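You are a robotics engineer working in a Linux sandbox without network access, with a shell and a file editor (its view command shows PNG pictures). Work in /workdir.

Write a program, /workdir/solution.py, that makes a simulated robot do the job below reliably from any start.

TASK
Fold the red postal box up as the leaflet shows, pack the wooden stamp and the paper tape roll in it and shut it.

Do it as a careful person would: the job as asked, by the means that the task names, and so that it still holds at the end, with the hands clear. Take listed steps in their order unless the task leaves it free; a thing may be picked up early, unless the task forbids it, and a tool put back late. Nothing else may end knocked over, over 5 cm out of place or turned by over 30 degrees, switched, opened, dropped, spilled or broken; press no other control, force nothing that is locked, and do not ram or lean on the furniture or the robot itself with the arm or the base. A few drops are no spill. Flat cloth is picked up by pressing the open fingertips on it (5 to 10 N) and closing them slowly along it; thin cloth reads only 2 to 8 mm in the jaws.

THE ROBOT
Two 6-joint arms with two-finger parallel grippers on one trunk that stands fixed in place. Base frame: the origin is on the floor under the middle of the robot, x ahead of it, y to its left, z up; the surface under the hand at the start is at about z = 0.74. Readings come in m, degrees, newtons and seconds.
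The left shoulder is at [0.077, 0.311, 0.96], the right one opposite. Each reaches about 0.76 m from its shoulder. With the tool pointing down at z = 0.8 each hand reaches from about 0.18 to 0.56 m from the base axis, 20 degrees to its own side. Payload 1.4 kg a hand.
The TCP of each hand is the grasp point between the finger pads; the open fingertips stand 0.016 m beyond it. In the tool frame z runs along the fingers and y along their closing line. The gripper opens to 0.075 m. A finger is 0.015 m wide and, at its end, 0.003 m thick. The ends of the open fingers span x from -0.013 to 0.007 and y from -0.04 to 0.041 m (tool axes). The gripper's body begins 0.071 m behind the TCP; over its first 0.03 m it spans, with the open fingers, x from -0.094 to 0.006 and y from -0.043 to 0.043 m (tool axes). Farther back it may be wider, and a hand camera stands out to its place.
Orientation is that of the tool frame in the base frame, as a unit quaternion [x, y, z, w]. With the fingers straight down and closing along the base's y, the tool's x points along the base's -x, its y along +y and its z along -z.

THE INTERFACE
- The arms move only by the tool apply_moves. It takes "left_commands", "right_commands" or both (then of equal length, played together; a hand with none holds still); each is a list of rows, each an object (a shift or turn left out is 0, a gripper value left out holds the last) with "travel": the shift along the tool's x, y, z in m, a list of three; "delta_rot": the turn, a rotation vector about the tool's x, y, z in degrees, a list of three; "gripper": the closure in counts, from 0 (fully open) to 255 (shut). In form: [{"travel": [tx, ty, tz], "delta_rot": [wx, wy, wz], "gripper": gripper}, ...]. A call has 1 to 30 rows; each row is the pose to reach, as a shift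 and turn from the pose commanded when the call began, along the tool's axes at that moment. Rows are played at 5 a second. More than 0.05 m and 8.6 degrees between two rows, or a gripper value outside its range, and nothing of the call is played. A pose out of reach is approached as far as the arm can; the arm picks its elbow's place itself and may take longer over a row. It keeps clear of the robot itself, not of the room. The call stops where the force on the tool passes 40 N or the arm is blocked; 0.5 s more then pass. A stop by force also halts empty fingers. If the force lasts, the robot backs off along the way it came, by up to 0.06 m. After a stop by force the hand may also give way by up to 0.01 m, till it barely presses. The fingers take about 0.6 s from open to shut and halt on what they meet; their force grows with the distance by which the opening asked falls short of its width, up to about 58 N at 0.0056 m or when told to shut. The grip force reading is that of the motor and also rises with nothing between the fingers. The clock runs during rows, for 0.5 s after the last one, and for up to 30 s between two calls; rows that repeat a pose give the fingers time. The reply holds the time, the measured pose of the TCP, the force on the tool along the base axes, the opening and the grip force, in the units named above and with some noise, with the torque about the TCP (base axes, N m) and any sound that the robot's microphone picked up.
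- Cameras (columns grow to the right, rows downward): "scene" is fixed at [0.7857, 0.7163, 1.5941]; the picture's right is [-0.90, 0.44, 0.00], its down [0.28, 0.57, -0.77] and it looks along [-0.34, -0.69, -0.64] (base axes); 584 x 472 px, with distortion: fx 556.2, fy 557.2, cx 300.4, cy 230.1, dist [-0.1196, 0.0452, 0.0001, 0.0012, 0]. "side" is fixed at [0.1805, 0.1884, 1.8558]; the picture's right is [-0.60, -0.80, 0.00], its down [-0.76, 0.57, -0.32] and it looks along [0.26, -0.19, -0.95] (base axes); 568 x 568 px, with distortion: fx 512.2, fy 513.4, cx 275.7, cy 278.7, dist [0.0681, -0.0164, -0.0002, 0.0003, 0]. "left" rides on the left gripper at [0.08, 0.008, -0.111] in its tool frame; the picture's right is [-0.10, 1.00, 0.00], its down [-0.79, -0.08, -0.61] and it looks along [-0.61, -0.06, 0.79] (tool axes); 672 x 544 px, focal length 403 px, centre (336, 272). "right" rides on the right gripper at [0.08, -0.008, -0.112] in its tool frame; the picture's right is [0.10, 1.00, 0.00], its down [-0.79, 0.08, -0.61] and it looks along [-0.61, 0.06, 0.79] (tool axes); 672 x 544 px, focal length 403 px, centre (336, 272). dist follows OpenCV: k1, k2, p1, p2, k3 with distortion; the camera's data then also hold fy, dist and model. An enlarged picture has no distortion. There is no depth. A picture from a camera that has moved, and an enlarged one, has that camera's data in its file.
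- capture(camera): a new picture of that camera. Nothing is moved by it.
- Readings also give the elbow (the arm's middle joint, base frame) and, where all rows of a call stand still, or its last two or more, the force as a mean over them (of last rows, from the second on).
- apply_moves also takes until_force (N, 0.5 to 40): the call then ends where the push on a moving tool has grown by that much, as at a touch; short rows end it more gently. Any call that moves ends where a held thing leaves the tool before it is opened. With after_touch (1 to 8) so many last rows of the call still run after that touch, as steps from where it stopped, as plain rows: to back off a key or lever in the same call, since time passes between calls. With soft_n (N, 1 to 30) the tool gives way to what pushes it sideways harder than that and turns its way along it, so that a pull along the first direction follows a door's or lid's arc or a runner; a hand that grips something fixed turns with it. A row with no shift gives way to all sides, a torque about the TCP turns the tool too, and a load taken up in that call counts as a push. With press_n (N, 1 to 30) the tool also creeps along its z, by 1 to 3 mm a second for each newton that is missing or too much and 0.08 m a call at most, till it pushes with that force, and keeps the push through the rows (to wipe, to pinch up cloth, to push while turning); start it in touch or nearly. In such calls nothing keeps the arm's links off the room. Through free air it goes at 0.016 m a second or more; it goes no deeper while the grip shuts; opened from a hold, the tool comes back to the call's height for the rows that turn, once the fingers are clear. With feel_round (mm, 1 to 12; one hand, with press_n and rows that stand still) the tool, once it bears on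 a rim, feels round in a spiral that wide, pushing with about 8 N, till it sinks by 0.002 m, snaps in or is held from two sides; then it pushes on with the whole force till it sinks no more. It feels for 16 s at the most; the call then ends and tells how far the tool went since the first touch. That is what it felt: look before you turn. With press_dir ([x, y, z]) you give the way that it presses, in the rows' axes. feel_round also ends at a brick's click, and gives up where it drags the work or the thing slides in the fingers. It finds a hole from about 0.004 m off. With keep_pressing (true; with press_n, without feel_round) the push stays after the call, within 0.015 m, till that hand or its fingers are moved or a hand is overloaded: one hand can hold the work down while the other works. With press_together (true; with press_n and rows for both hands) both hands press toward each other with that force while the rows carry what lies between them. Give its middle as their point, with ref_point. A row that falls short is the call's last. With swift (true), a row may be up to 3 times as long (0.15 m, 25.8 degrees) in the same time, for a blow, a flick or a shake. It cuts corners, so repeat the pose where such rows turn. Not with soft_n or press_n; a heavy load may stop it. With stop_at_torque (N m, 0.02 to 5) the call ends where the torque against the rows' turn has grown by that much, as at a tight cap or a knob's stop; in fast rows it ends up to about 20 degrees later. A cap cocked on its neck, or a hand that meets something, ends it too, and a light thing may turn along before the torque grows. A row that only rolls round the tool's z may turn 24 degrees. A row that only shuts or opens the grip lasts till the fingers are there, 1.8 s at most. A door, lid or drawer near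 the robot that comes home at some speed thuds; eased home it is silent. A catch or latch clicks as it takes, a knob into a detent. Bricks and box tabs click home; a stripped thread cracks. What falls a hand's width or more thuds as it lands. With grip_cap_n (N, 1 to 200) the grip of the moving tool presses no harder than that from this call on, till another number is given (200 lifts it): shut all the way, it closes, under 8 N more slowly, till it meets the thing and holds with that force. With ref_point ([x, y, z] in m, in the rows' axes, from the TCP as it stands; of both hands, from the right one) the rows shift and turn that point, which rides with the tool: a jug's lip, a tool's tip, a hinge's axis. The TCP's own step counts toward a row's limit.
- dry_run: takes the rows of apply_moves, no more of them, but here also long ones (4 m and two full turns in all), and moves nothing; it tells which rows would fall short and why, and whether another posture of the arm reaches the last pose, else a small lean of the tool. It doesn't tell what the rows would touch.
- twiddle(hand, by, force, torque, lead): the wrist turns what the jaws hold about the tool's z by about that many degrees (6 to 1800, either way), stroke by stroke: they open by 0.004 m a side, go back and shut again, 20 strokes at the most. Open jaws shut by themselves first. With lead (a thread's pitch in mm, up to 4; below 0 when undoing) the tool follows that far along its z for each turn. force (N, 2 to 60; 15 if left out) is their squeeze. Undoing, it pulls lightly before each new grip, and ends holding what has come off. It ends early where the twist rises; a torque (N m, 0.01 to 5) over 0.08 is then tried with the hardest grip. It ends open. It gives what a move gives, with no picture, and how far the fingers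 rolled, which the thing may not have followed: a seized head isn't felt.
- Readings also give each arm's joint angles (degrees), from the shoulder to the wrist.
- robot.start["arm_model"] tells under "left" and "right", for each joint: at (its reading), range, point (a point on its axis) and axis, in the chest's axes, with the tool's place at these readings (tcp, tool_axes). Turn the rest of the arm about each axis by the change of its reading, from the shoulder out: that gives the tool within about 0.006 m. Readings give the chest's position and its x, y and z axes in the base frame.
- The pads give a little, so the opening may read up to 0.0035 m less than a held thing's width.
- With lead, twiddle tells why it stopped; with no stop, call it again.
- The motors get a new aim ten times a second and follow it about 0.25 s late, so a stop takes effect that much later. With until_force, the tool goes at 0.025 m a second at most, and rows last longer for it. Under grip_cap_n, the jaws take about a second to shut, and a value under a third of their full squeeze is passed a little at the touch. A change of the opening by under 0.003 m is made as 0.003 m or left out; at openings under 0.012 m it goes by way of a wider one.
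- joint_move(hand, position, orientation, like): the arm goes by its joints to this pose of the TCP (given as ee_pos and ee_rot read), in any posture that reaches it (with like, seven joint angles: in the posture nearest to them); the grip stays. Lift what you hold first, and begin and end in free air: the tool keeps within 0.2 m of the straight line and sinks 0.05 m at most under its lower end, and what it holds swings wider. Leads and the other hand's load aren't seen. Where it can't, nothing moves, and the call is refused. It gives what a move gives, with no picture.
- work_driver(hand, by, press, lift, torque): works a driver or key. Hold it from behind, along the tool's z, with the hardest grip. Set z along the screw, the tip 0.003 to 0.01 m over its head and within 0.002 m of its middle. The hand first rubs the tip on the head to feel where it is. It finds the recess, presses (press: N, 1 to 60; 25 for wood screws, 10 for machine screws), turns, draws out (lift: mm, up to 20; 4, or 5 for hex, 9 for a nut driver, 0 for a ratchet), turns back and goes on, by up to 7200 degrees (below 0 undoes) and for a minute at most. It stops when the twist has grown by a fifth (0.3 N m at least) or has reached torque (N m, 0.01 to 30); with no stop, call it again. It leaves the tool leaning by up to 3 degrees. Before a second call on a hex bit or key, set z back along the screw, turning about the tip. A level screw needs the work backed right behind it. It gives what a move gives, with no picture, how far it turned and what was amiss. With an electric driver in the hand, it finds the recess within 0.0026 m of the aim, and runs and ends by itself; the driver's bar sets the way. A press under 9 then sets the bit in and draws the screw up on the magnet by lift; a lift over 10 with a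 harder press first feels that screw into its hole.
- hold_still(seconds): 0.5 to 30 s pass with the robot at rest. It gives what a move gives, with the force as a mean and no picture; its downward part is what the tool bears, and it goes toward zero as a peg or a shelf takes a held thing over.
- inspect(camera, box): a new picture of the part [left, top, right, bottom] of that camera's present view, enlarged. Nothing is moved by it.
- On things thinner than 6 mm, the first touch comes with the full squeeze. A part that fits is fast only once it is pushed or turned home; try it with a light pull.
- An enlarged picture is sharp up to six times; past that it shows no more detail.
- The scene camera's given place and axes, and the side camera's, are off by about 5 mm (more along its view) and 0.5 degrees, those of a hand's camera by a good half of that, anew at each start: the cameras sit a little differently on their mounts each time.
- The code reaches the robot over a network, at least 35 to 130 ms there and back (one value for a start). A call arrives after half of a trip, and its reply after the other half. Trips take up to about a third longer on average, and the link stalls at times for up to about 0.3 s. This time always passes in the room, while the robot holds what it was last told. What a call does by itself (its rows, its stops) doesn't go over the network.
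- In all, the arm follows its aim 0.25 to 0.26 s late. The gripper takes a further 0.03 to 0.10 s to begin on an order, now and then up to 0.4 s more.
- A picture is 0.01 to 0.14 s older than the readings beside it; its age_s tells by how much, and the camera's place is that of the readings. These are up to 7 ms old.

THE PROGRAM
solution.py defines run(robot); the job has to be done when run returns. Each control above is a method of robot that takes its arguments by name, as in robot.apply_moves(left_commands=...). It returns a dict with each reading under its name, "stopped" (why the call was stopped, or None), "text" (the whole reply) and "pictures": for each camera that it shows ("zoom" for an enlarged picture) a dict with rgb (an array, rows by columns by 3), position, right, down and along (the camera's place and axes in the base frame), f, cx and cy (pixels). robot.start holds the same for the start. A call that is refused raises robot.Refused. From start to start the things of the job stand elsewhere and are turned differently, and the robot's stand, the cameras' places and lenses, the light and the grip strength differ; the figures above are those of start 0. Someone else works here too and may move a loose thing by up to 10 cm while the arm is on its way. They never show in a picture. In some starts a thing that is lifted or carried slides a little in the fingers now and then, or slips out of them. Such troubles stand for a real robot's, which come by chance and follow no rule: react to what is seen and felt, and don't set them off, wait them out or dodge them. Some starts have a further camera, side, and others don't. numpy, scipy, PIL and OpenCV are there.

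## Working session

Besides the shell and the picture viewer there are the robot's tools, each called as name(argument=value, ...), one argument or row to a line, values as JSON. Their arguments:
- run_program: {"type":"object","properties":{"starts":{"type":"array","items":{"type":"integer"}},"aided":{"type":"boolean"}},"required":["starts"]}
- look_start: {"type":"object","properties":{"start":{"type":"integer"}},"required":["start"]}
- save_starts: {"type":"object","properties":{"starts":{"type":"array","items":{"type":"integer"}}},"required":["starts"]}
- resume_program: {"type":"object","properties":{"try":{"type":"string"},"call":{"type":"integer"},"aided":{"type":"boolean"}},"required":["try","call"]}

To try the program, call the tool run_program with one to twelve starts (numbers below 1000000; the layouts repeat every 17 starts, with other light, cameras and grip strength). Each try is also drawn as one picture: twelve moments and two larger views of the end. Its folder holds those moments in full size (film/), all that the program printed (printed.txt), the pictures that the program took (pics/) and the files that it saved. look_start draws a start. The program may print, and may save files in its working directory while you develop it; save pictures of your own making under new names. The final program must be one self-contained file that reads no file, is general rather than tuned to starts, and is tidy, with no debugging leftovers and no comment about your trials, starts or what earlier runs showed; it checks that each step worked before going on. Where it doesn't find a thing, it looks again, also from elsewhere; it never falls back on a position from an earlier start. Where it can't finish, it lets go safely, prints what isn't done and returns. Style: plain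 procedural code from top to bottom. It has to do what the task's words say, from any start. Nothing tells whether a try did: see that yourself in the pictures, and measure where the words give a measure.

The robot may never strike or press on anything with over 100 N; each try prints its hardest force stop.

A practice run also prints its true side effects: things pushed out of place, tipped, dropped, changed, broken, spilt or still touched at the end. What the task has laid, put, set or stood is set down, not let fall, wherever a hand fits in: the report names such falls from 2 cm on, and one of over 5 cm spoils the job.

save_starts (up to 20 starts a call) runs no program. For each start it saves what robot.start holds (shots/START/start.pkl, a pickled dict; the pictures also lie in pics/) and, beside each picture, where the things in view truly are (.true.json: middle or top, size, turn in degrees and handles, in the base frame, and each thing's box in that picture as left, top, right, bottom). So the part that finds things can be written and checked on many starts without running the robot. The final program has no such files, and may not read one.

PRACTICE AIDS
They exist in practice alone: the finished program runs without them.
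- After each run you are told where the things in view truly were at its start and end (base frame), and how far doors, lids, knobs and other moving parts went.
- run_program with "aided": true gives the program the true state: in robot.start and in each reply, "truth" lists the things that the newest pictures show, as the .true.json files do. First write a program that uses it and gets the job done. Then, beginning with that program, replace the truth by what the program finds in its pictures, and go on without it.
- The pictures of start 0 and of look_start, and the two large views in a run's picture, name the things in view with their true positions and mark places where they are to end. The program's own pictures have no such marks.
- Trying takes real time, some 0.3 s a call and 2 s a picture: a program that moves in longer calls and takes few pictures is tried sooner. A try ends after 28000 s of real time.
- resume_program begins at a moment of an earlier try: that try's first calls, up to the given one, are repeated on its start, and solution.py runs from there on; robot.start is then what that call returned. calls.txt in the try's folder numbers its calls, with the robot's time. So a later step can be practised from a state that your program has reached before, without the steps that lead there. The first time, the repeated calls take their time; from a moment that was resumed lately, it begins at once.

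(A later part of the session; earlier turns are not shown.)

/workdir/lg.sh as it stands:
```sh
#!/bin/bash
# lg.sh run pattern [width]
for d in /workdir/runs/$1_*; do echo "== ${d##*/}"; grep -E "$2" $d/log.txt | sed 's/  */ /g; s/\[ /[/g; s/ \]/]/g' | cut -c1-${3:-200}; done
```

run_program(
  starts=[60,64,65,66,67,69,70,71],
  aided=true,
)

```text
start 60: the program ran to its end; ended at 732 s after 364 calls; force stops 0; side effects: none; picture: runs/068_start60/film.png
truly, at the start (base frame, m): red postal box middle [0.446, -0.043, 0.741], turned -103.0 degrees; wooden stamp middle [0.469, 0.207, 0.749], turned -33.0 degrees; red postal box inside top [0.447, -0.043, 0.743], turned -103.0 degrees; paper tape roll middle [0.451, -0.231, 0.749], turned 103.0 degrees
truly, at the end (base frame, m): red postal box middle [0.293, 0.014, 0.741], turned -71.0 degrees; wooden stamp middle [0.288, 0.047, 0.752], turned -23.0 degrees; red postal box inside top [0.294, 0.014, 0.743], turned -71.0 degrees; paper tape roll middle [0.311, -0.016, 0.752], turned 148.0 degrees; red postal box left lid wing middle [0.359, 0.118, 0.846], turned to 89.6 degrees (shut 90.0, open 0.0); red postal box left side middle [0.266, 0.091, 0.766], turned to 89.2 degrees (shut 90.0, open 0.0); red postal box left back ear middle [0.338, 0.088, 0.766], turned to 87.0 degrees (shut 90.0, open 0.0); red postal box lid flap middle [0.397, 0.05, 0.916], turned to 59.0 degrees (shut 90.0, open 0.0); red postal box lid middle [0.4, 0.051, 0.84], turned to 32.1 degrees (shut 90.0, open 0.0); red postal box right front ear middle [0.247, -0.057, 0.766], turned to 89.6 degrees (shut 90.0, open 0.0); red postal box right side middle [0.319, -0.064, 0.766], turned to 89.2 degrees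 (shut 90.0, open 0.0); red postal box left front ear middle [0.213, 0.042, 0.766], turned to 89.6 degrees (shut 90.0, open 0.0); red postal box back wall middle [0.374, 0.042, 0.759], turned to 47.3 degrees (shut 90.0, open 0.0); red postal box right lid wing middle [0.408, -0.027, 0.846], turned to 91.7 degrees (shut 90.0, open 0.0); red postal box wall top middle [0.23, -0.007, 0.79], turned to 88.6 degrees (shut 90.0, open 0.0); red postal box front wall middle [0.227, -0.009, 0.766], turned to 89.4 degrees (shut 90.0, open 0.0)
truly, parts that move: red postal box right front ear turns from 90 (shut) to 0 (open) degrees: -0 at the start, -31.3 to 152.4 on the way, 89.6 at the end; red postal box right side turns from 90 (shut) to 0 (open) degrees: -0 at the start, -0.1 to 147.5 on the way, 89.2 at the end; red postal box right back ear turns from 90 (shut) to 0 (open) degrees: 0 at the start, -31.2 to 155.2 on the way, 87.7 at the end; red postal box left front ear turns from 90 (shut) to 0 (open) degrees: -0 at the start, -27.8 to 153.9 on the way, 89.6 at the end; red postal box front wall turns from 90 (shut) to 0 (open) degrees: -0 at the start, -0 to 90.6 on the way, 89.4 at the end; red postal box wall top turns from 90 (shut) to 0 (open) degrees: -0 at the start, -0 to 98.3 on the way, 88.6 at the end; red postal box inner wall turns from 90 (shut) to 0 (open) degrees: 0 at the start, 0 to 110.9 on the way, 90.6 at the end; red postal box left side turns from 90 (shut) to 0 (open) degrees: -0 at the start, -0.1 to 146.1 on the way, 89.2 at the end
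shut: the lid did not come over
Stopped: the flap could not be tucked in. Not done: shutting the lid

start 64: the program ran to its end; ended at 690 s after 351 calls; force stops 0; side effects: none; picture: runs/068_start64/film.png
truly, at the start (base frame, m): red postal box middle [0.439, 0.011, 0.741], turned -97.0 degrees; wooden stamp middle [0.509, 0.242, 0.749], turned 15.0 degrees; red postal box inside top [0.441, 0.011, 0.743], turned -97.0 degrees; paper tape roll middle [0.52, -0.21, 0.749], turned 89.0 degrees; red postal box right front ear middle [0.331, -0.082, 0.741], turned to -0.0 degrees (shut 90.0, open 0.0); red postal box left front ear middle [0.358, 0.128, 0.741], turned to -0.0 degrees (shut 90.0, open 0.0); red postal box right side middle [0.425, -0.094, 0.741], turned to -0.0 degrees (shut 90.0, open 0.0)
truly, at the end (base frame, m): red postal box middle [0.285, 0.004, 0.741], turned -62.0 degrees; wooden stamp middle [0.274, 0.037, 0.752], turned -16.0 degrees; red postal box inside top [0.287, 0.005, 0.743], turned -62.0 degrees; paper tape roll middle [0.307, -0.026, 0.752], turned 142.0 degrees; red postal box left lid wing middle [0.334, 0.116, 0.846], turned to 91.6 degrees (shut 90.0, open 0.0); red postal box right front ear middle [0.251, -0.073, 0.766], turned to 89.6 degrees (shut 90.0, open 0.0); red postal box right side middle [0.323, -0.068, 0.766], turned to 89.2 degrees (shut 90.0, open 0.0); red postal box lid flap middle [0.38, 0.054, 0.914], turned to 63.9 degrees (shut 90.0, open 0.0); red postal box left back ear middle [0.319, 0.084, 0.766], turned to 87.5 degrees (shut 90.0, open 0.0); red postal box left side middle [0.247, 0.077, 0.766], turned to 89.2 degrees (shut 90.0, open 0.0); red postal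 box lid middle [0.385, 0.056, 0.84], turned to 33.7 degrees (shut 90.0, open 0.0); red postal box wall top middle [0.227, -0.027, 0.79], turned to 88.4 degrees (shut 90.0, open 0.0); red postal box right lid wing middle [0.405, -0.019, 0.846], turned to 93.4 degrees (shut 90.0, open 0.0); red postal box front wall middle [0.224, -0.028, 0.766], turned to 89.4 degrees (shut 90.0, open 0.0); red postal box inner wall middle [0.23, -0.025, 0.766], turned to 90.7 degrees (shut 90.0, open 0.0); red postal box back wall middle [0.361, 0.044, 0.759], turned to 46.7 degrees (shut 90.0, open 0.0)
truly, parts that move: red postal box right front ear turns from 90 (shut) to 0 (open) degrees: -0 at the start, -26.2 to 151.4 on the way, 89.6 at the end; red postal box left front ear turns from 90 (shut) to 0 (open) degrees: -0 at the start, -27.9 to 154.1 on the way, 89.6 at the end; red postal box right side turns from 90 (shut) to 0 (open) degrees: -0 at the start, -0.1 to 145.6 on the way, 89.2 at the end; red postal box left side turns from 90 (shut) to 0 (open) degrees: -0 at the start, -0.1 to 146.7 on the way, 89.2 at the end; red postal box inner wall turns from 90 (shut) to 0 (open) degrees: -0 at the start, -0 to 110.6 on the way, 90.7 at the end; red postal box wall top turns from 90 (shut) to 0 (open) degrees: -0 at the start, -0 to 98.3 on the way, 88.4 at the end; red postal box right back ear turns from 90 (shut) to 0 (open) degrees: 0 at the start, -26.2 to 155.3 on the way, 87.6 at the end; red postal box front wall turns from 90 (shut) to 0 (open) degrees: -0 at the start, -0 to 90.6 on the way, 89.4 at the end
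shut: the lid did not come over
Stopped: the flap could not be tucked in. Not done: shutting the lid

start 65: the program ran to its end; ended at 738 s after 371 calls; force stops 0; side effects: none; picture: runs/068_start65/film.png
truly, at the start (base frame, m): red postal box middle [0.296, 0.003, 0.741], turned -89.0 degrees; wooden stamp middle [0.328, 0.204, 0.749], turned 24.0 degrees; red postal box inside top [0.298, 0.003, 0.743], turned -89.0 degrees; paper tape roll middle [0.352, -0.279, 0.749], turned 60.0 degrees; red postal box right back ear middle [0.39, -0.101, 0.741], turned to 0.0 degrees (shut 90.0, open 0.0); red postal box right side middle [0.297, -0.103, 0.741], turned to -0.0 degrees (shut 90.0, open 0.0); red postal box left side middle [0.294, 0.108, 0.741], turned to -0.0 degrees (shut 90.0, open 0.0); red postal box left front ear middle [0.2, 0.107, 0.741], turned to -0.0 degrees (shut 90.0, open 0.0); red postal box right lid wing middle [0.481, -0.09, 0.741], turned to 0.0 degrees (shut 90.0, open 0.0); red postal box front wall middle [0.203, 0.001, 0.741], turned to -0.0 degrees (shut 90.0, open 0.0); red postal box right front ear middle [0.203, -0.104, 0.741], turned to -0.0 degrees (shut 90.0, open 0.0); red postal box left back ear middle [0.387, 0.11, 0.741], turned to 0.0 degrees (shut 90.0, open 0.0); red postal box wall top middle [0.175, 0.001, 0.741], turned to -0.0 degrees (shut 90.0, open 0.0); red postal box back wall middle [0.389, 0.004, 0.741], turned to -0.0 degrees (shut 90.0, open 0.0); red postal box inner wall middle [0.148, 0.001, 0.741], turned to -0.0 degrees (shut 90.0, open 0.0); red postal box lid middle [0.477, 0.005, 0.741], turned to -0.0 degrees (shut 90.0, open 0.0)
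truly, at the end (base frame, m): red postal box middle [0.338, -0.001, 0.741], turned -92.0 degrees; wooden stamp middle [0.347, 0.03, 0.752], turned -47.0 degrees; red postal box inside top [0.34, -0.001, 0.743], turned -92.0 degrees; paper tape roll middle [0.344, -0.036, 0.752], turned 101.0 degrees; red postal box left side middle [0.341, 0.081, 0.766], turned to 89.6 degrees (shut 90.0, open 0.0); red postal box right side middle [0.335, -0.082, 0.766], turned to 89.6 degrees (shut 90.0, open 0.0); red postal box left lid wing middle [0.345, 0.076, 0.768], turned to 92.4 degrees (shut 90.0, open 0.0); red postal box right lid wing middle [0.339, -0.078, 0.768], turned to 89.1 degrees (shut 90.0, open 0.0); red postal box left front ear middle [0.274, 0.054, 0.766], turned to 89.6 degrees (shut 90.0, open 0.0); red postal box right front ear middle [0.27, -0.051, 0.766], turned to 89.6 degrees (shut 90.0, open 0.0); red postal box right back ear middle [0.402, -0.058, 0.766], turned to 89.5 degrees (shut 90.0, open 0.0); red postal box left back ear middle [0.406, 0.052, 0.766], turned to 89.5 degrees (shut 90.0, open 0.0); red postal box wall top middle [0.272, 0.002, 0.79], turned to 88.8 degrees (shut 90.0, open 0.0); red postal box lid middle [0.344, -0.001, 0.786], turned to 94.1 degrees (shut 90.0, open 0.0); red postal box inner wall middle [0.276, 0.002, 0.766], turned to 90.4 degrees (shut 90.0, open 0.0); red postal box front wall middle [0.269, 0.002, 0.766], turned to 89.4 degrees (shut 90.0, open 0.0)
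truly, parts that move: red postal box right back ear turns from 90 (shut) to 0 (open) degrees: 0 at the start, -26.3 to 154.1 on the way, 89.5 at the end; red postal box right side turns from 90 (shut) to 0 (open) degrees: -0 at the start, -0.1 to 145.6 on the way, 89.6 at the end; red postal box left side turns from 90 (shut) to 0 (open) degrees: -0 at the start, -0.1 to 144.2 on the way, 89.6 at the end; red postal box left front ear turns from 90 (shut) to 0 (open) degrees: -0 at the start, -22.4 to 151 on the way, 89.6 at the end; red postal box right lid wing turns from 90 (shut) to 0 (open) degrees: 0 at the start, 0 to 150.6 on the way, 89.1 at the end; red postal box front wall turns from 90 (shut) to 0 (open) degrees: -0 at the start, -0 to 90.6 on the way, 89.4 at the end; red postal box right front ear turns from 90 (shut) to 0 (open) degrees: -0 at the start, -26.4 to 154 on the way, 89.6 at the end; red postal box left back ear turns from 90 (shut) to 0 (open) degrees: 0 at the start, -22.3 to 156.8 on the way, 89.5 at the end
roll_over: injected
The box is folded, packed and shut.

start 66: the program ran to its end; ended at 769 s after 401 calls; force stops 0; side effects: none; picture: runs/068_start66/film.png
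truly, at the start (base frame, m): red postal box middle [0.456, -0.052, 0.741], turned -69.0 degrees; wooden stamp middle [0.41, 0.122, 0.749], turned 22.0 degrees; red postal box inside top [0.457, -0.051, 0.743], turned -69.0 degrees; paper tape roll middle [0.394, -0.327, 0.749], turned 122.0 degrees; red postal box right front ear middle [0.404, -0.184, 0.741], turned to -0.0 degrees (shut 90.0, open 0.0); red postal box right side middle [0.493, -0.151, 0.741], turned to -0.0 degrees (shut 90.0, open 0.0); red postal box inner wall middle [0.317, -0.103, 0.741], turned to 0.0 degrees (shut 90.0, open 0.0); red postal box wall top middle [0.343, -0.094, 0.741], turned to -0.0 degrees (shut 90.0, open 0.0); red postal box front wall middle [0.368, -0.084, 0.741], turned to -0.0 degrees (shut 90.0, open 0.0); red postal box right back ear middle [0.579, -0.118, 0.741], turned to 0.0 degrees (shut 90.0, open 0.0); red postal box left front ear middle [0.33, 0.014, 0.741], turned to -0.0 degrees (shut 90.0, open 0.0); red postal box back wall middle [0.543, -0.019, 0.741], turned to -0.0 degrees (shut 90.0, open 0.0); red postal box left side middle [0.419, 0.047, 0.741], turned to -0.0 degrees (shut 90.0, open 0.0); red postal box right lid wing middle [0.661, -0.076, 0.741], turned to 0.0 degrees (shut 90.0, open 0.0); red postal box left back ear middle [0.505, 0.08, 0.741], turned to 0.0 degrees (shut 90.0, open 0.0); red postal box lid middle [0.625, 0.012, 0.741], turned to 0.0 degrees (shut 90.0, open 0.0)
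truly, at the end (base frame, m): red postal box middle [0.349, 0.01, 0.741], turned -90.0 degrees; wooden stamp middle [0.359, 0.044, 0.752], turned -42.0 degrees; red postal box inside top [0.351, 0.01, 0.743], turned -90.0 degrees; paper tape roll middle [0.356, -0.024, 0.752], turned 164.0 degrees; red postal box left side middle [0.349, 0.092, 0.766], turned to 89.6 degrees (shut 90.0, open 0.0); red postal box left lid wing middle [0.354, 0.087, 0.768], turned to 90.4 degrees (shut 90.0, open 0.0); red postal box right side middle [0.349, -0.072, 0.766], turned to 89.6 degrees (shut 90.0, open 0.0); red postal box right lid wing middle [0.354, -0.066, 0.768], turned to 92.8 degrees (shut 90.0, open 0.0); red postal box left front ear middle [0.283, 0.062, 0.766], turned to 89.6 degrees (shut 90.0, open 0.0); red postal box right front ear middle [0.284, -0.042, 0.766], turned to 89.6 degrees (shut 90.0, open 0.0); red postal box left back ear middle [0.415, 0.065, 0.766], turned to 89.5 degrees (shut 90.0, open 0.0); red postal box right back ear middle [0.415, -0.045, 0.766], turned to 89.5 degrees (shut 90.0, open 0.0); red postal box wall top middle [0.283, 0.01, 0.79], turned to 88.3 degrees (shut 90.0, open 0.0); red postal box front wall middle [0.28, 0.01, 0.766], turned to 89.4 degrees (shut 90.0, open 0.0); red postal box inner wall middle [0.287, 0.01, 0.766], turned to 90.8 degrees (shut 90.0, open 0.0); red postal box lid middle [0.356, 0.01, 0.786], turned to 94.4 degrees (shut 90.0, open 0.0)
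truly, parts that move: red postal box right front ear turns from 90 (shut) to 0 (open) degrees: -0 at the start, -27.9 to 153.5 on the way, 89.6 at the end; red postal box right side turns from 90 (shut) to 0 (open) degrees: -0 at the start, -0.2 to 146.4 on the way, 89.6 at the end; red postal box inner wall turns from 90 (shut) to 0 (open) degrees: 0 at the start, 0 to 112.6 on the way, 90.8 at the end; red postal box wall top turns from 90 (shut) to 0 (open) degrees: -0 at the start, -0 to 98.3 on the way, 88.3 at the end; red postal box front wall turns from 90 (shut) to 0 (open) degrees: -0 at the start, -0 to 90.6 on the way, 89.4 at the end; red postal box right back ear turns from 90 (shut) to 0 (open) degrees: 0 at the start, -27.9 to 153.5 on the way, 89.5 at the end; red postal box left front ear turns from 90 (shut) to 0 (open) degrees: -0 at the start, -24.4 to 154.1 on the way, 89.6 at the end; red postal box back wall turns from 90 (shut) to 0 (open) degrees: -0 at the start, -1.2 to 90.5 on the way, 88.6 at the end
The box is folded, packed and shut.

start 67: the program ran to its end; ended at 758 s after 383 calls; force stops 0; side effects: none; picture: runs/068_start67/film.png
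truly, at the start (base frame, m): red postal box middle [0.377, -0.122, 0.741], turned -127.0 degrees; wooden stamp middle [0.347, 0.123, 0.749], turned 2.0 degrees; red postal box inside top [0.379, -0.123, 0.743], turned -127.0 degrees; paper tape roll middle [0.34, -0.365, 0.749], turned 88.0 degrees; red postal box inner wall middle [0.259, -0.034, 0.741], turned to 0.0 degrees (shut 90.0, open 0.0); red postal box wall top middle [0.28, -0.051, 0.741], turned to -0.0 degrees (shut 90.0, open 0.0); red postal box left front ear middle [0.364, 0.019, 0.741], turned to -0.0 degrees (shut 90.0, open 0.0); red postal box front wall middle [0.302, -0.067, 0.741], turned to -0.0 degrees (shut 90.0, open 0.0); red postal box right front ear middle [0.238, -0.151, 0.741], turned to -0.0 degrees (shut 90.0, open 0.0); red postal box left side middle [0.44, -0.037, 0.741], turned to -0.0 degrees (shut 90.0, open 0.0); red postal box right side middle [0.314, -0.207, 0.741], turned to -0.0 degrees (shut 90.0, open 0.0); red postal box right back ear middle [0.389, -0.262, 0.741], turned to 0.0 degrees (shut 90.0, open 0.0); red postal box back wall middle [0.452, -0.178, 0.741], turned to -0.0 degrees (shut 90.0, open 0.0); red postal box right lid wing middle [0.469, -0.308, 0.741], turned to 0.0 degrees (shut 90.0, open 0.0); red postal box left back ear middle [0.514, -0.093, 0.741], turned to 0.0 degrees (shut 90.0, open 0.0); red postal box lid middle [0.523, -0.23, 0.741], turned to 0.0 degrees (shut 90.0, open 0.0)
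truly, at the end (base frame, m): red postal box middle [0.329, 0.007, 0.741], turned -88.0 degrees; wooden stamp middle [0.339, 0.037, 0.752], turned -44.0 degrees; red postal box inside top [0.331, 0.007, 0.743], turned -88.0 degrees; paper tape roll middle [0.337, -0.03, 0.752], turned 144.0 degrees; red postal box left side middle [0.327, 0.088, 0.766], turned to 89.7 degrees (shut 90.0, open 0.0); red postal box right side middle [0.331, -0.075, 0.766], turned to 89.7 degrees (shut 90.0, open 0.0); red postal box left lid wing middle [0.331, 0.083, 0.768], turned to 91.8 degrees (shut 90.0, open 0.0); red postal box right lid wing middle [0.336, -0.069, 0.768], turned to 93.1 degrees (shut 90.0, open 0.0); red postal box left front ear middle [0.262, 0.057, 0.766], turned to 89.6 degrees (shut 90.0, open 0.0); red postal box right front ear middle [0.265, -0.048, 0.766], turned to 89.6 degrees (shut 90.0, open 0.0); red postal box left back ear middle [0.393, 0.063, 0.766], turned to 89.5 degrees (shut 90.0, open 0.0); red postal box right back ear middle [0.397, -0.046, 0.766], turned to 89.5 degrees (shut 90.0, open 0.0); red postal box wall top middle [0.263, 0.005, 0.79], turned to 89.2 degrees (shut 90.0, open 0.0); red postal box lid middle [0.335, 0.007, 0.786], turned to 94.5 degrees (shut 90.0, open 0.0); red postal box inner wall middle [0.267, 0.005, 0.766], turned to 90.0 degrees (shut 90.0, open 0.0); red postal box front wall middle [0.26, 0.005, 0.766], turned to 89.4 degrees (shut 90.0, open 0.0)
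truly, parts that move: red postal box inner wall turns from 90 (shut) to 0 (open) degrees: 0 at the start, 0 to 110.4 on the way, 90 at the end; red postal box wall top turns from 90 (shut) to 0 (open) degrees: -0 at the start, -0 to 98.3 on the way, 89.2 at the end; red postal box left front ear turns from 90 (shut) to 0 (open) degrees: -0 at the start, -31.5 to 153.1 on the way, 89.6 at the end; red postal box front wall turns from 90 (shut) to 0 (open) degrees: -0 at the start, -0 to 90.6 on the way, 89.4 at the end; red postal box right front ear turns from 90 (shut) to 0 (open) degrees: -0 at the start, -25.5 to 153.4 on the way, 89.6 at the end; red postal box left side turns from 90 (shut) to 0 (open) degrees: -0 at the start, -0.1 to 147.5 on the way, 89.7 at the end; red postal box right side turns from 90 (shut) to 0 (open) degrees: -0 at the start, -0.1 to 145.3 on the way, 89.7 at the end; red postal box right back ear turns from 90 (shut) to 0 (open) degrees: 0 at the start, -25.5 to 152.7 on the way, 89.5 at the end
The box is folded, packed and shut.

start 69: the program ran to its end; ended at 466 s after 249 calls; force stops 0; side effects: none; picture: runs/068_start69/film.png
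truly, at the start (base frame, m): red postal box middle [0.317, -0.007, 0.741], turned -92.0 degrees; wooden stamp middle [0.302, 0.176, 0.749], turned 2.0 degrees; red postal box inside top [0.319, -0.008, 0.743], turned -92.0 degrees; paper tape roll middle [0.316, -0.282, 0.749], turned 126.0 degrees; red postal box right side middle [0.314, -0.113, 0.741], turned to -0.0 degrees (shut 90.0, open 0.0); red postal box right back ear middle [0.407, -0.116, 0.741], turned to 0.0 degrees (shut 90.0, open 0.0); red postal box left side middle [0.32, 0.098, 0.741], turned to -0.0 degrees (shut 90.0, open 0.0); red postal box left front ear middle [0.226, 0.101, 0.741], turned to -0.0 degrees (shut 90.0, open 0.0); red postal box right front ear middle [0.22, -0.11, 0.741], turned to -0.0 degrees (shut 90.0, open 0.0); red postal box left back ear middle [0.413, 0.095, 0.741], turned to 0.0 degrees (shut 90.0, open 0.0); red postal box right lid wing middle [0.499, -0.108, 0.741], turned to 0.0 degrees (shut 90.0, open 0.0); red postal box back wall middle [0.411, -0.01, 0.741], turned to -0.0 degrees (shut 90.0, open 0.0); red postal box front wall middle [0.224, -0.005, 0.741], turned to -0.0 degrees (shut 90.0, open 0.0); red postal box wall top middle [0.197, -0.004, 0.741], turned to -0.0 degrees (shut 90.0, open 0.0); red postal box lid middle [0.499, -0.013, 0.741], turned to 0.0 degrees (shut 90.0, open 0.0); red postal box inner wall middle [0.17, -0.003, 0.741], turned to 0.0 degrees (shut 90.0, open 0.0)
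truly, at the end (base frame, m): red postal box middle [0.383, 0.003, 0.741], turned -89.0 degrees; wooden stamp middle [0.327, 0.222, 0.749], turned -17.0 degrees; red postal box inside top [0.385, 0.003, 0.743], turned -89.0 degrees; paper tape roll middle [0.316, -0.282, 0.749], turned 126.0 degrees; red postal box left side middle [0.382, 0.086, 0.766], turned to 86.0 degrees (shut 90.0, open 0.0); red postal box right side middle [0.384, -0.08, 0.766], turned to 87.1 degrees (shut 90.0, open 0.0); red postal box left front ear middle [0.314, 0.056, 0.767], turned to 85.6 degrees (shut 90.0, open 0.0); red postal box right front ear middle [0.316, -0.052, 0.767], turned to 85.1 degrees (shut 90.0, open 0.0); red postal box left back ear middle [0.474, 0.091, 0.765], turned to -6.6 degrees (shut 90.0, open 0.0); red postal box right back ear middle [0.477, -0.083, 0.765], turned to -9.1 degrees (shut 90.0, open 0.0); red postal box inner wall middle [0.306, 0.002, 0.8], turned to 35.0 degrees (shut 90.0, open 0.0); red postal box wall top middle [0.286, 0.001, 0.783], turned to 56.8 degrees (shut 90.0, open 0.0); red postal box front wall middle [0.299, 0.002, 0.761], turned to 52.1 degrees (shut 90.0, open 0.0)
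truly, parts that move: red postal box right side turns from 90 (shut) to 0 (open) degrees: -0 at the start, -0.1 to 146 on the way, 87.1 at the end; red postal box right back ear turns from 90 (shut) to 0 (open) degrees: 0 at the start, -27.5 to 0.1 on the way, -9.1 at the end; red postal box left side turns from 90 (shut) to 0 (open) degrees: -0 at the start, -0.1 to 144.2 on the way, 86 at the end; red postal box left front ear turns from 90 (shut) to 0 (open) degrees: -0 at the start, -22.4 to 151.5 on the way, 85.6 at the end; red postal box right front ear turns from 90 (shut) to 0 (open) degrees: -0 at the start, -27.5 to 149.8 on the way, 85.1 at the end; red postal box left back ear turns from 90 (shut) to 0 (open) degrees: 0 at the start, -22.3 to 0.1 on the way, -6.6 at the end; red postal box right lid wing turns from 90 (shut) to 0 (open) degrees: 0 at the start, 0 to 0.6 on the way, 0.6 at the end; red postal box back wall turns from 90 (shut) to 0 (open) degrees: -0 at the start, -2 to 3 on the way, 0.1 at the end
roll_over: injected
roll_over: the inner wall is not in the jaws
roll_over: the inner wall is not in the jaws
Stopped: the front panel is not folded. Not done: folding and locking the front wall; folding the back ears and wall; folding the flap and the wings; packing the stamp and the tape; shutting the lid

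start 70: the program ran to its end; ended at 734 s after 382 calls; force stops 0; side effects: none; picture: runs/068_start70/film.png
truly, at the start (base frame, m): red postal box middle [0.414, 0.011, 0.741], turned -77.0 degrees; wooden stamp middle [0.42, 0.211, 0.749], turned -16.0 degrees; red postal box inside top [0.416, 0.012, 0.743], turned -77.0 degrees; paper tape roll middle [0.343, -0.265, 0.749], turned 68.0 degrees; red postal box left side middle [0.39, 0.114, 0.741], turned to -0.0 degrees (shut 90.0, open 0.0); red postal box right front ear middle [0.346, -0.113, 0.741], turned to -0.0 degrees (shut 90.0, open 0.0); red postal box left front ear middle [0.298, 0.092, 0.741], turned to -0.0 degrees (shut 90.0, open 0.0); red postal box left back ear middle [0.481, 0.135, 0.741], turned to 0.0 degrees (shut 90.0, open 0.0); red postal box right side middle [0.439, -0.092, 0.741], turned to -0.0 degrees (shut 90.0, open 0.0); red postal box front wall middle [0.324, -0.01, 0.741], turned to -0.0 degrees (shut 90.0, open 0.0); red postal box wall top middle [0.297, -0.016, 0.741], turned to -0.0 degrees (shut 90.0, open 0.0); red postal box back wall middle [0.505, 0.033, 0.741], turned to -0.0 degrees (shut 90.0, open 0.0); red postal box inner wall middle [0.271, -0.022, 0.741], turned to 0.0 degrees (shut 90.0, open 0.0); red postal box left lid wing middle [0.572, 0.146, 0.741], turned to 0.0 degrees (shut 90.0, open 0.0); red postal box right back ear middle [0.529, -0.07, 0.741], turned to 0.0 degrees (shut 90.0, open 0.0); red postal box lid middle [0.591, 0.053, 0.741], turned to 0.0 degrees (shut 90.0, open 0.0)
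truly, at the end (base frame, m): red postal box middle [0.33, -0.001, 0.741], turned -90.0 degrees; wooden stamp middle [0.337, 0.032, 0.752], turned -46.0 degrees; red postal box inside top [0.332, -0.001, 0.743], turned -90.0 degrees; paper tape roll middle [0.335, -0.037, 0.752], turned 94.0 degrees; red postal box left side middle [0.331, 0.081, 0.766], turned to 89.8 degrees (shut 90.0, open 0.0); red postal box right side middle [0.329, -0.082, 0.766], turned to 89.8 degrees (shut 90.0, open 0.0); red postal box left lid wing middle [0.336, 0.076, 0.768], turned to 91.8 degrees (shut 90.0, open 0.0); red postal box right lid wing middle [0.335, -0.077, 0.768], turned to 93.6 degrees (shut 90.0, open 0.0); red postal box left front ear middle [0.265, 0.052, 0.766], turned to 89.6 degrees (shut 90.0, open 0.0); red postal box right front ear middle [0.264, -0.053, 0.766], turned to 89.6 degrees (shut 90.0, open 0.0); red postal box left back ear middle [0.396, 0.053, 0.766], turned to 89.4 degrees (shut 90.0, open 0.0); red postal box right back ear middle [0.396, -0.056, 0.766], turned to 89.4 degrees (shut 90.0, open 0.0); red postal box wall top middle [0.264, 0.0, 0.79], turned to 90.0 degrees (shut 90.0, open 0.0); red postal box lid middle [0.337, -0.001, 0.786], turned to 95.4 degrees (shut 90.0, open 0.0); red postal box inner wall middle [0.268, 0.0, 0.766], turned to 89.1 degrees (shut 90.0, open 0.0); red postal box front wall middle [0.261, 0.0, 0.766], turned to 89.4 degrees (shut 90.0, open 0.0)
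truly, parts that move: red postal box left side turns from 90 (shut) to 0 (open) degrees: -0 at the start, -0.1 to 145.5 on the way, 89.8 at the end; red postal box right front ear turns from 90 (shut) to 0 (open) degrees: -0 at the start, -27.6 to 152.2 on the way, 89.6 at the end; red postal box left front ear turns from 90 (shut) to 0 (open) degrees: -0 at the start, -26.1 to 151.3 on the way, 89.6 at the end; red postal box left back ear turns from 90 (shut) to 0 (open) degrees: 0 at the start, -26.1 to 154.8 on the way, 89.4 at the end; red postal box right side turns from 90 (shut) to 0 (open) degrees: -0 at the start, -0.1 to 146 on the way, 89.8 at the end; red postal box front wall turns from 90 (shut) to 0 (open) degrees: -0 at the start, -0 to 90.6 on the way, 89.4 at the end; red postal box wall top turns from 90 (shut) to 0 (open) degrees: -0 at the start, -0 to 98.3 on the way, 90 at the end; red postal box back wall turns from 90 (shut) to 0 (open) degrees: -0 at the start, -1.2 to 90.5 on the way, 87.6 at the end
The box is folded, packed and shut.

start 71: the program ran to its end; ended at 737 s after 363 calls; force stops 0; side effects: none; picture: runs/068_start71/film.png
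truly, at the start (base frame, m): red postal box middle [0.332, 0.022, 0.741], turned -101.0 degrees; wooden stamp middle [0.303, 0.279, 0.749], turned 3.0 degrees; red postal box inside top [0.334, 0.021, 0.743], turned -101.0 degrees; paper tape roll middle [0.363, -0.186, 0.749], turned 117.0 degrees; red postal box left side middle [0.353, 0.125, 0.741], turned to -0.0 degrees (shut 90.0, open 0.0); red postal box left front ear middle [0.26, 0.144, 0.741], turned to -0.0 degrees (shut 90.0, open 0.0); red postal box left back ear middle [0.444, 0.107, 0.741], turned to 0.0 degrees (shut 90.0, open 0.0); red postal box front wall middle [0.241, 0.04, 0.741], turned to -0.0 degrees (shut 90.0, open 0.0); red postal box wall top middle [0.214, 0.045, 0.741], turned to -0.0 degrees (shut 90.0, open 0.0); red postal box inner wall middle [0.187, 0.05, 0.741], turned to 0.0 degrees (shut 90.0, open 0.0); red postal box back wall middle [0.424, 0.003, 0.741], turned to -0.0 degrees (shut 90.0, open 0.0); red postal box left lid wing middle [0.531, 0.079, 0.741], turned to 0.0 degrees (shut 90.0, open 0.0); red postal box lid middle [0.51, -0.014, 0.741], turned to 0.0 degrees (shut 90.0, open 0.0); red postal box right side middle [0.312, -0.082, 0.741], turned to -0.0 degrees (shut 90.0, open 0.0); red postal box right front ear middle [0.218, -0.063, 0.741], turned to -0.0 degrees (shut 90.0, open 0.0); red postal box right back ear middle [0.403, -0.1, 0.741], turned to 0.0 degrees (shut 90.0, open 0.0)
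truly, at the end (base frame, m): red postal box middle [0.332, 0.0, 0.741], turned -90.0 degrees; wooden stamp middle [0.342, 0.032, 0.752], turned -46.0 degrees; red postal box inside top [0.334, 0.0, 0.743], turned -90.0 degrees; paper tape roll middle [0.341, -0.035, 0.752], turned 145.0 degrees; red postal box left side middle [0.332, 0.082, 0.766], turned to 89.7 degrees (shut 90.0, open 0.0); red postal box left lid wing middle [0.337, 0.077, 0.768], turned to 92.9 degrees (shut 90.0, open 0.0); red postal box right side middle [0.333, -0.081, 0.766], turned to 89.7 degrees (shut 90.0, open 0.0); red postal box right lid wing middle [0.338, -0.077, 0.768], turned to 90.0 degrees (shut 90.0, open 0.0); red postal box left front ear middle [0.266, 0.052, 0.766], turned to 89.6 degrees (shut 90.0, open 0.0); red postal box right front ear middle [0.267, -0.052, 0.766], turned to 89.6 degrees (shut 90.0, open 0.0); red postal box left back ear middle [0.398, 0.055, 0.766], turned to 89.4 degrees (shut 90.0, open 0.0); red postal box right back ear middle [0.398, -0.054, 0.766], turned to 89.4 degrees (shut 90.0, open 0.0); red postal box wall top middle [0.266, 0.0, 0.79], turned to 89.1 degrees (shut 90.0, open 0.0); red postal box lid middle [0.339, 0.0, 0.786], turned to 95.3 degrees (shut 90.0, open 0.0); red postal box inner wall middle [0.27, 0.0, 0.766], turned to 90.1 degrees (shut 90.0, open 0.0); red postal box front wall middle [0.263, 0.0, 0.766], turned to 89.4 degrees (shut 90.0, open 0.0)
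truly, parts that move: red postal box left side turns from 90 (shut) to 0 (open) degrees: -0 at the start, -0.1 to 143.4 on the way, 89.7 at the end; red postal box left front ear turns from 90 (shut) to 0 (open) degrees: -0 at the start, -20.3 to 151 on the way, 89.6 at the end; red postal box left back ear turns from 90 (shut) to 0 (open) degrees: 0 at the start, -20.3 to 151.3 on the way, 89.4 at the end; red postal box front wall turns from 90 (shut) to 0 (open) degrees: -0 at the start, -0 to 90.6 on the way, 89.4 at the end; red postal box wall top turns from 90 (shut) to 0 (open) degrees: -0 at the start, -0 to 98.3 on the way, 89.1 at the end; red postal box inner wall turns from 90 (shut) to 0 (open) degrees: 0 at the start, 0 to 109.8 on the way, 90.1 at the end; red postal box back wall turns from 90 (shut) to 0 (open) degrees: -0 at the start, -1.1 to 90.5 on the way, 87.6 at the end; red postal box left lid wing turns from 90 (shut) to 0 (open) degrees: 0 at the start, 0 to 156.3 on the way, 92.9 at the end
The box is folded, packed and shut.
```

```bash
cd /workdir; ./lg.sh 068 "LOOK.*(flap|wing|front=|back=)|FAILED|GAVE|low fit" 130 | sed -E 's/LOOK fit [0-9.]+ box [^ ]+/  /; s/ t=[0-9]+ ERR [^ ]+//; s/^\[[0-9]+\]//' | awk '/==/{printf "\n%s\n",$0; next} {printf " |%s",$0}' | sed 's/  */ /g'
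```

```text
== 068_start60
 | front=31 | front=89 top=90 inner=90 top:94(-4) inner:86(+4) | back=27 | flap=60 back=25 | right wing=92 back=23 | left wing=90 back=24 | FAILED the lid did not come over | back=42 lid=39 flap=58 back:47(-6) lid:32(+7) | GAVE UP the flap could not be tucked in
== 068_start64
 | front=31 | front=89 top=90 inner=90 | back=27 | flap=65 back=26 | right wing=93 back=24 | left wing=92 back=24 | FAILED the lid did not come over | low fit 0.3755 | back=41 lid=42 flap=55 back:47(-6) lid:34(+9) flap:64(-8) | GAVE UP the flap could not be tucked in
== 068_start65
 | front=31 | FAILED injected | front=50 top=50 inner=0 | front=89 top=90 inner=90 top:94(-4) inner:85(+5) | back=28 | flap=66 back=25 | right wing=89 back=24 | left wing=93 back=24 | back=89 lid=93 flap=85 
== 068_start66
 | front=30 right side:87(-4) | front=89 top=90 inner=90 top:94(-4) inner:86(+4) | back=27 | flap=66 back=26 | right wing=92 back=24 | left wing=91 back=24 | back=88 lid=93 flap=85 
== 068_start67
 | front=31 | front=89 top=90 inner=90 inner:86(+4) | back=28 | flap=66 back=25 | right wing=93 back=24 | left wing=92 back=24 | back=89 lid=93 flap=85 
== 068_start69
 | front=28 right side:87(-6) | FAILED injected | front=49 top=49 inner=44 top:57(-7) inner:29(+15) | FAILED the inner wall is not in the jaws | front=52 top=73 inner=11 top:57(+16) inner:30(-20) | FAILED the inner wall is not in the jaws | front=51 top=76 inner=12 top:57(+19) inner:35(-23) | GAVE UP the front panel is not folded
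== 068_start70
 | front=30 | front=89 top=90 inner=90 | back=27 | flap=63 back=25 | right wing=94 back=24 | left wing=92 back=24 | back=88 lid=93 flap=85 
== 068_start71
 | front=31 | front=89 top=90 inner=90 | back=28 | flap=65 back=27 | right wing=90 back=25 | left wing=93 back=24 | back=88 lid=93 flap=85 
```

```bash
cd /workdir && ls && wc -l src/*.py && cat build.py
```

```text
build.py
cals.pkl
cams.py
chk.py
dev
e1.py
e10.py
e11.py
e12.py
e13.py
e14.py
e15.py
e16.py
e17.py
e18.py
e19.py
e2.py
e20.py
e21.py
e22.py
e23.py
e24.py
e25.py
e26.py
e27.py
e3.py
e4.py
e5.py
e6.py
e7.py
e8.py
e9.py
endpic.py
eq.py
hovers.pkl
last.sh
lg.sh
lint.py
ll.sh
pics
piv.py
rect.py
runs
sheet.py
shots
show.py
sol_v1_final.py
solution.py
src
start0
top.py
v0.py
v1.py
v2.py
v3.out
v3.py
v4.py
v5.py
v6.py
v7.py
v8.py
   617 src/a.py
   454 src/b.py
   494 src/c.py
   219 src/d.py
    98 src/dbg.py
  1881 src/sol_dev.py
  1738 src/sol_final.py
  5501 total
# build.py [dev [extra python]]  -> solution.py ; always writes src/sol_dev.py and src/sol_final.py too
import sys,re
src=''.join(open(f'/workdir/src/{n}.py').read() for n in 'abcd').splitlines(True)
final=''.join(re.sub(r'\s+#F$','',l.rstrip('\n'))+'\n' for l in src if not l.rstrip().endswith('#D'))
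dev=''.join(l for l in src if not l.rstrip().endswith('#F'))+open('/workdir/src/dbg.py').read()
open('/workdir/src/sol_final.py','w').write(final); open('/workdir/src/sol_dev.py','w').write(dev)
if len(sys.argv)>1 and sys.argv[1]=='none': sys.exit()
open('/workdir/solution.py','w').write(dev+'\n'+'\n'.join(sys.argv[2:])+'\n' if len(sys.argv)>1 else final)
```

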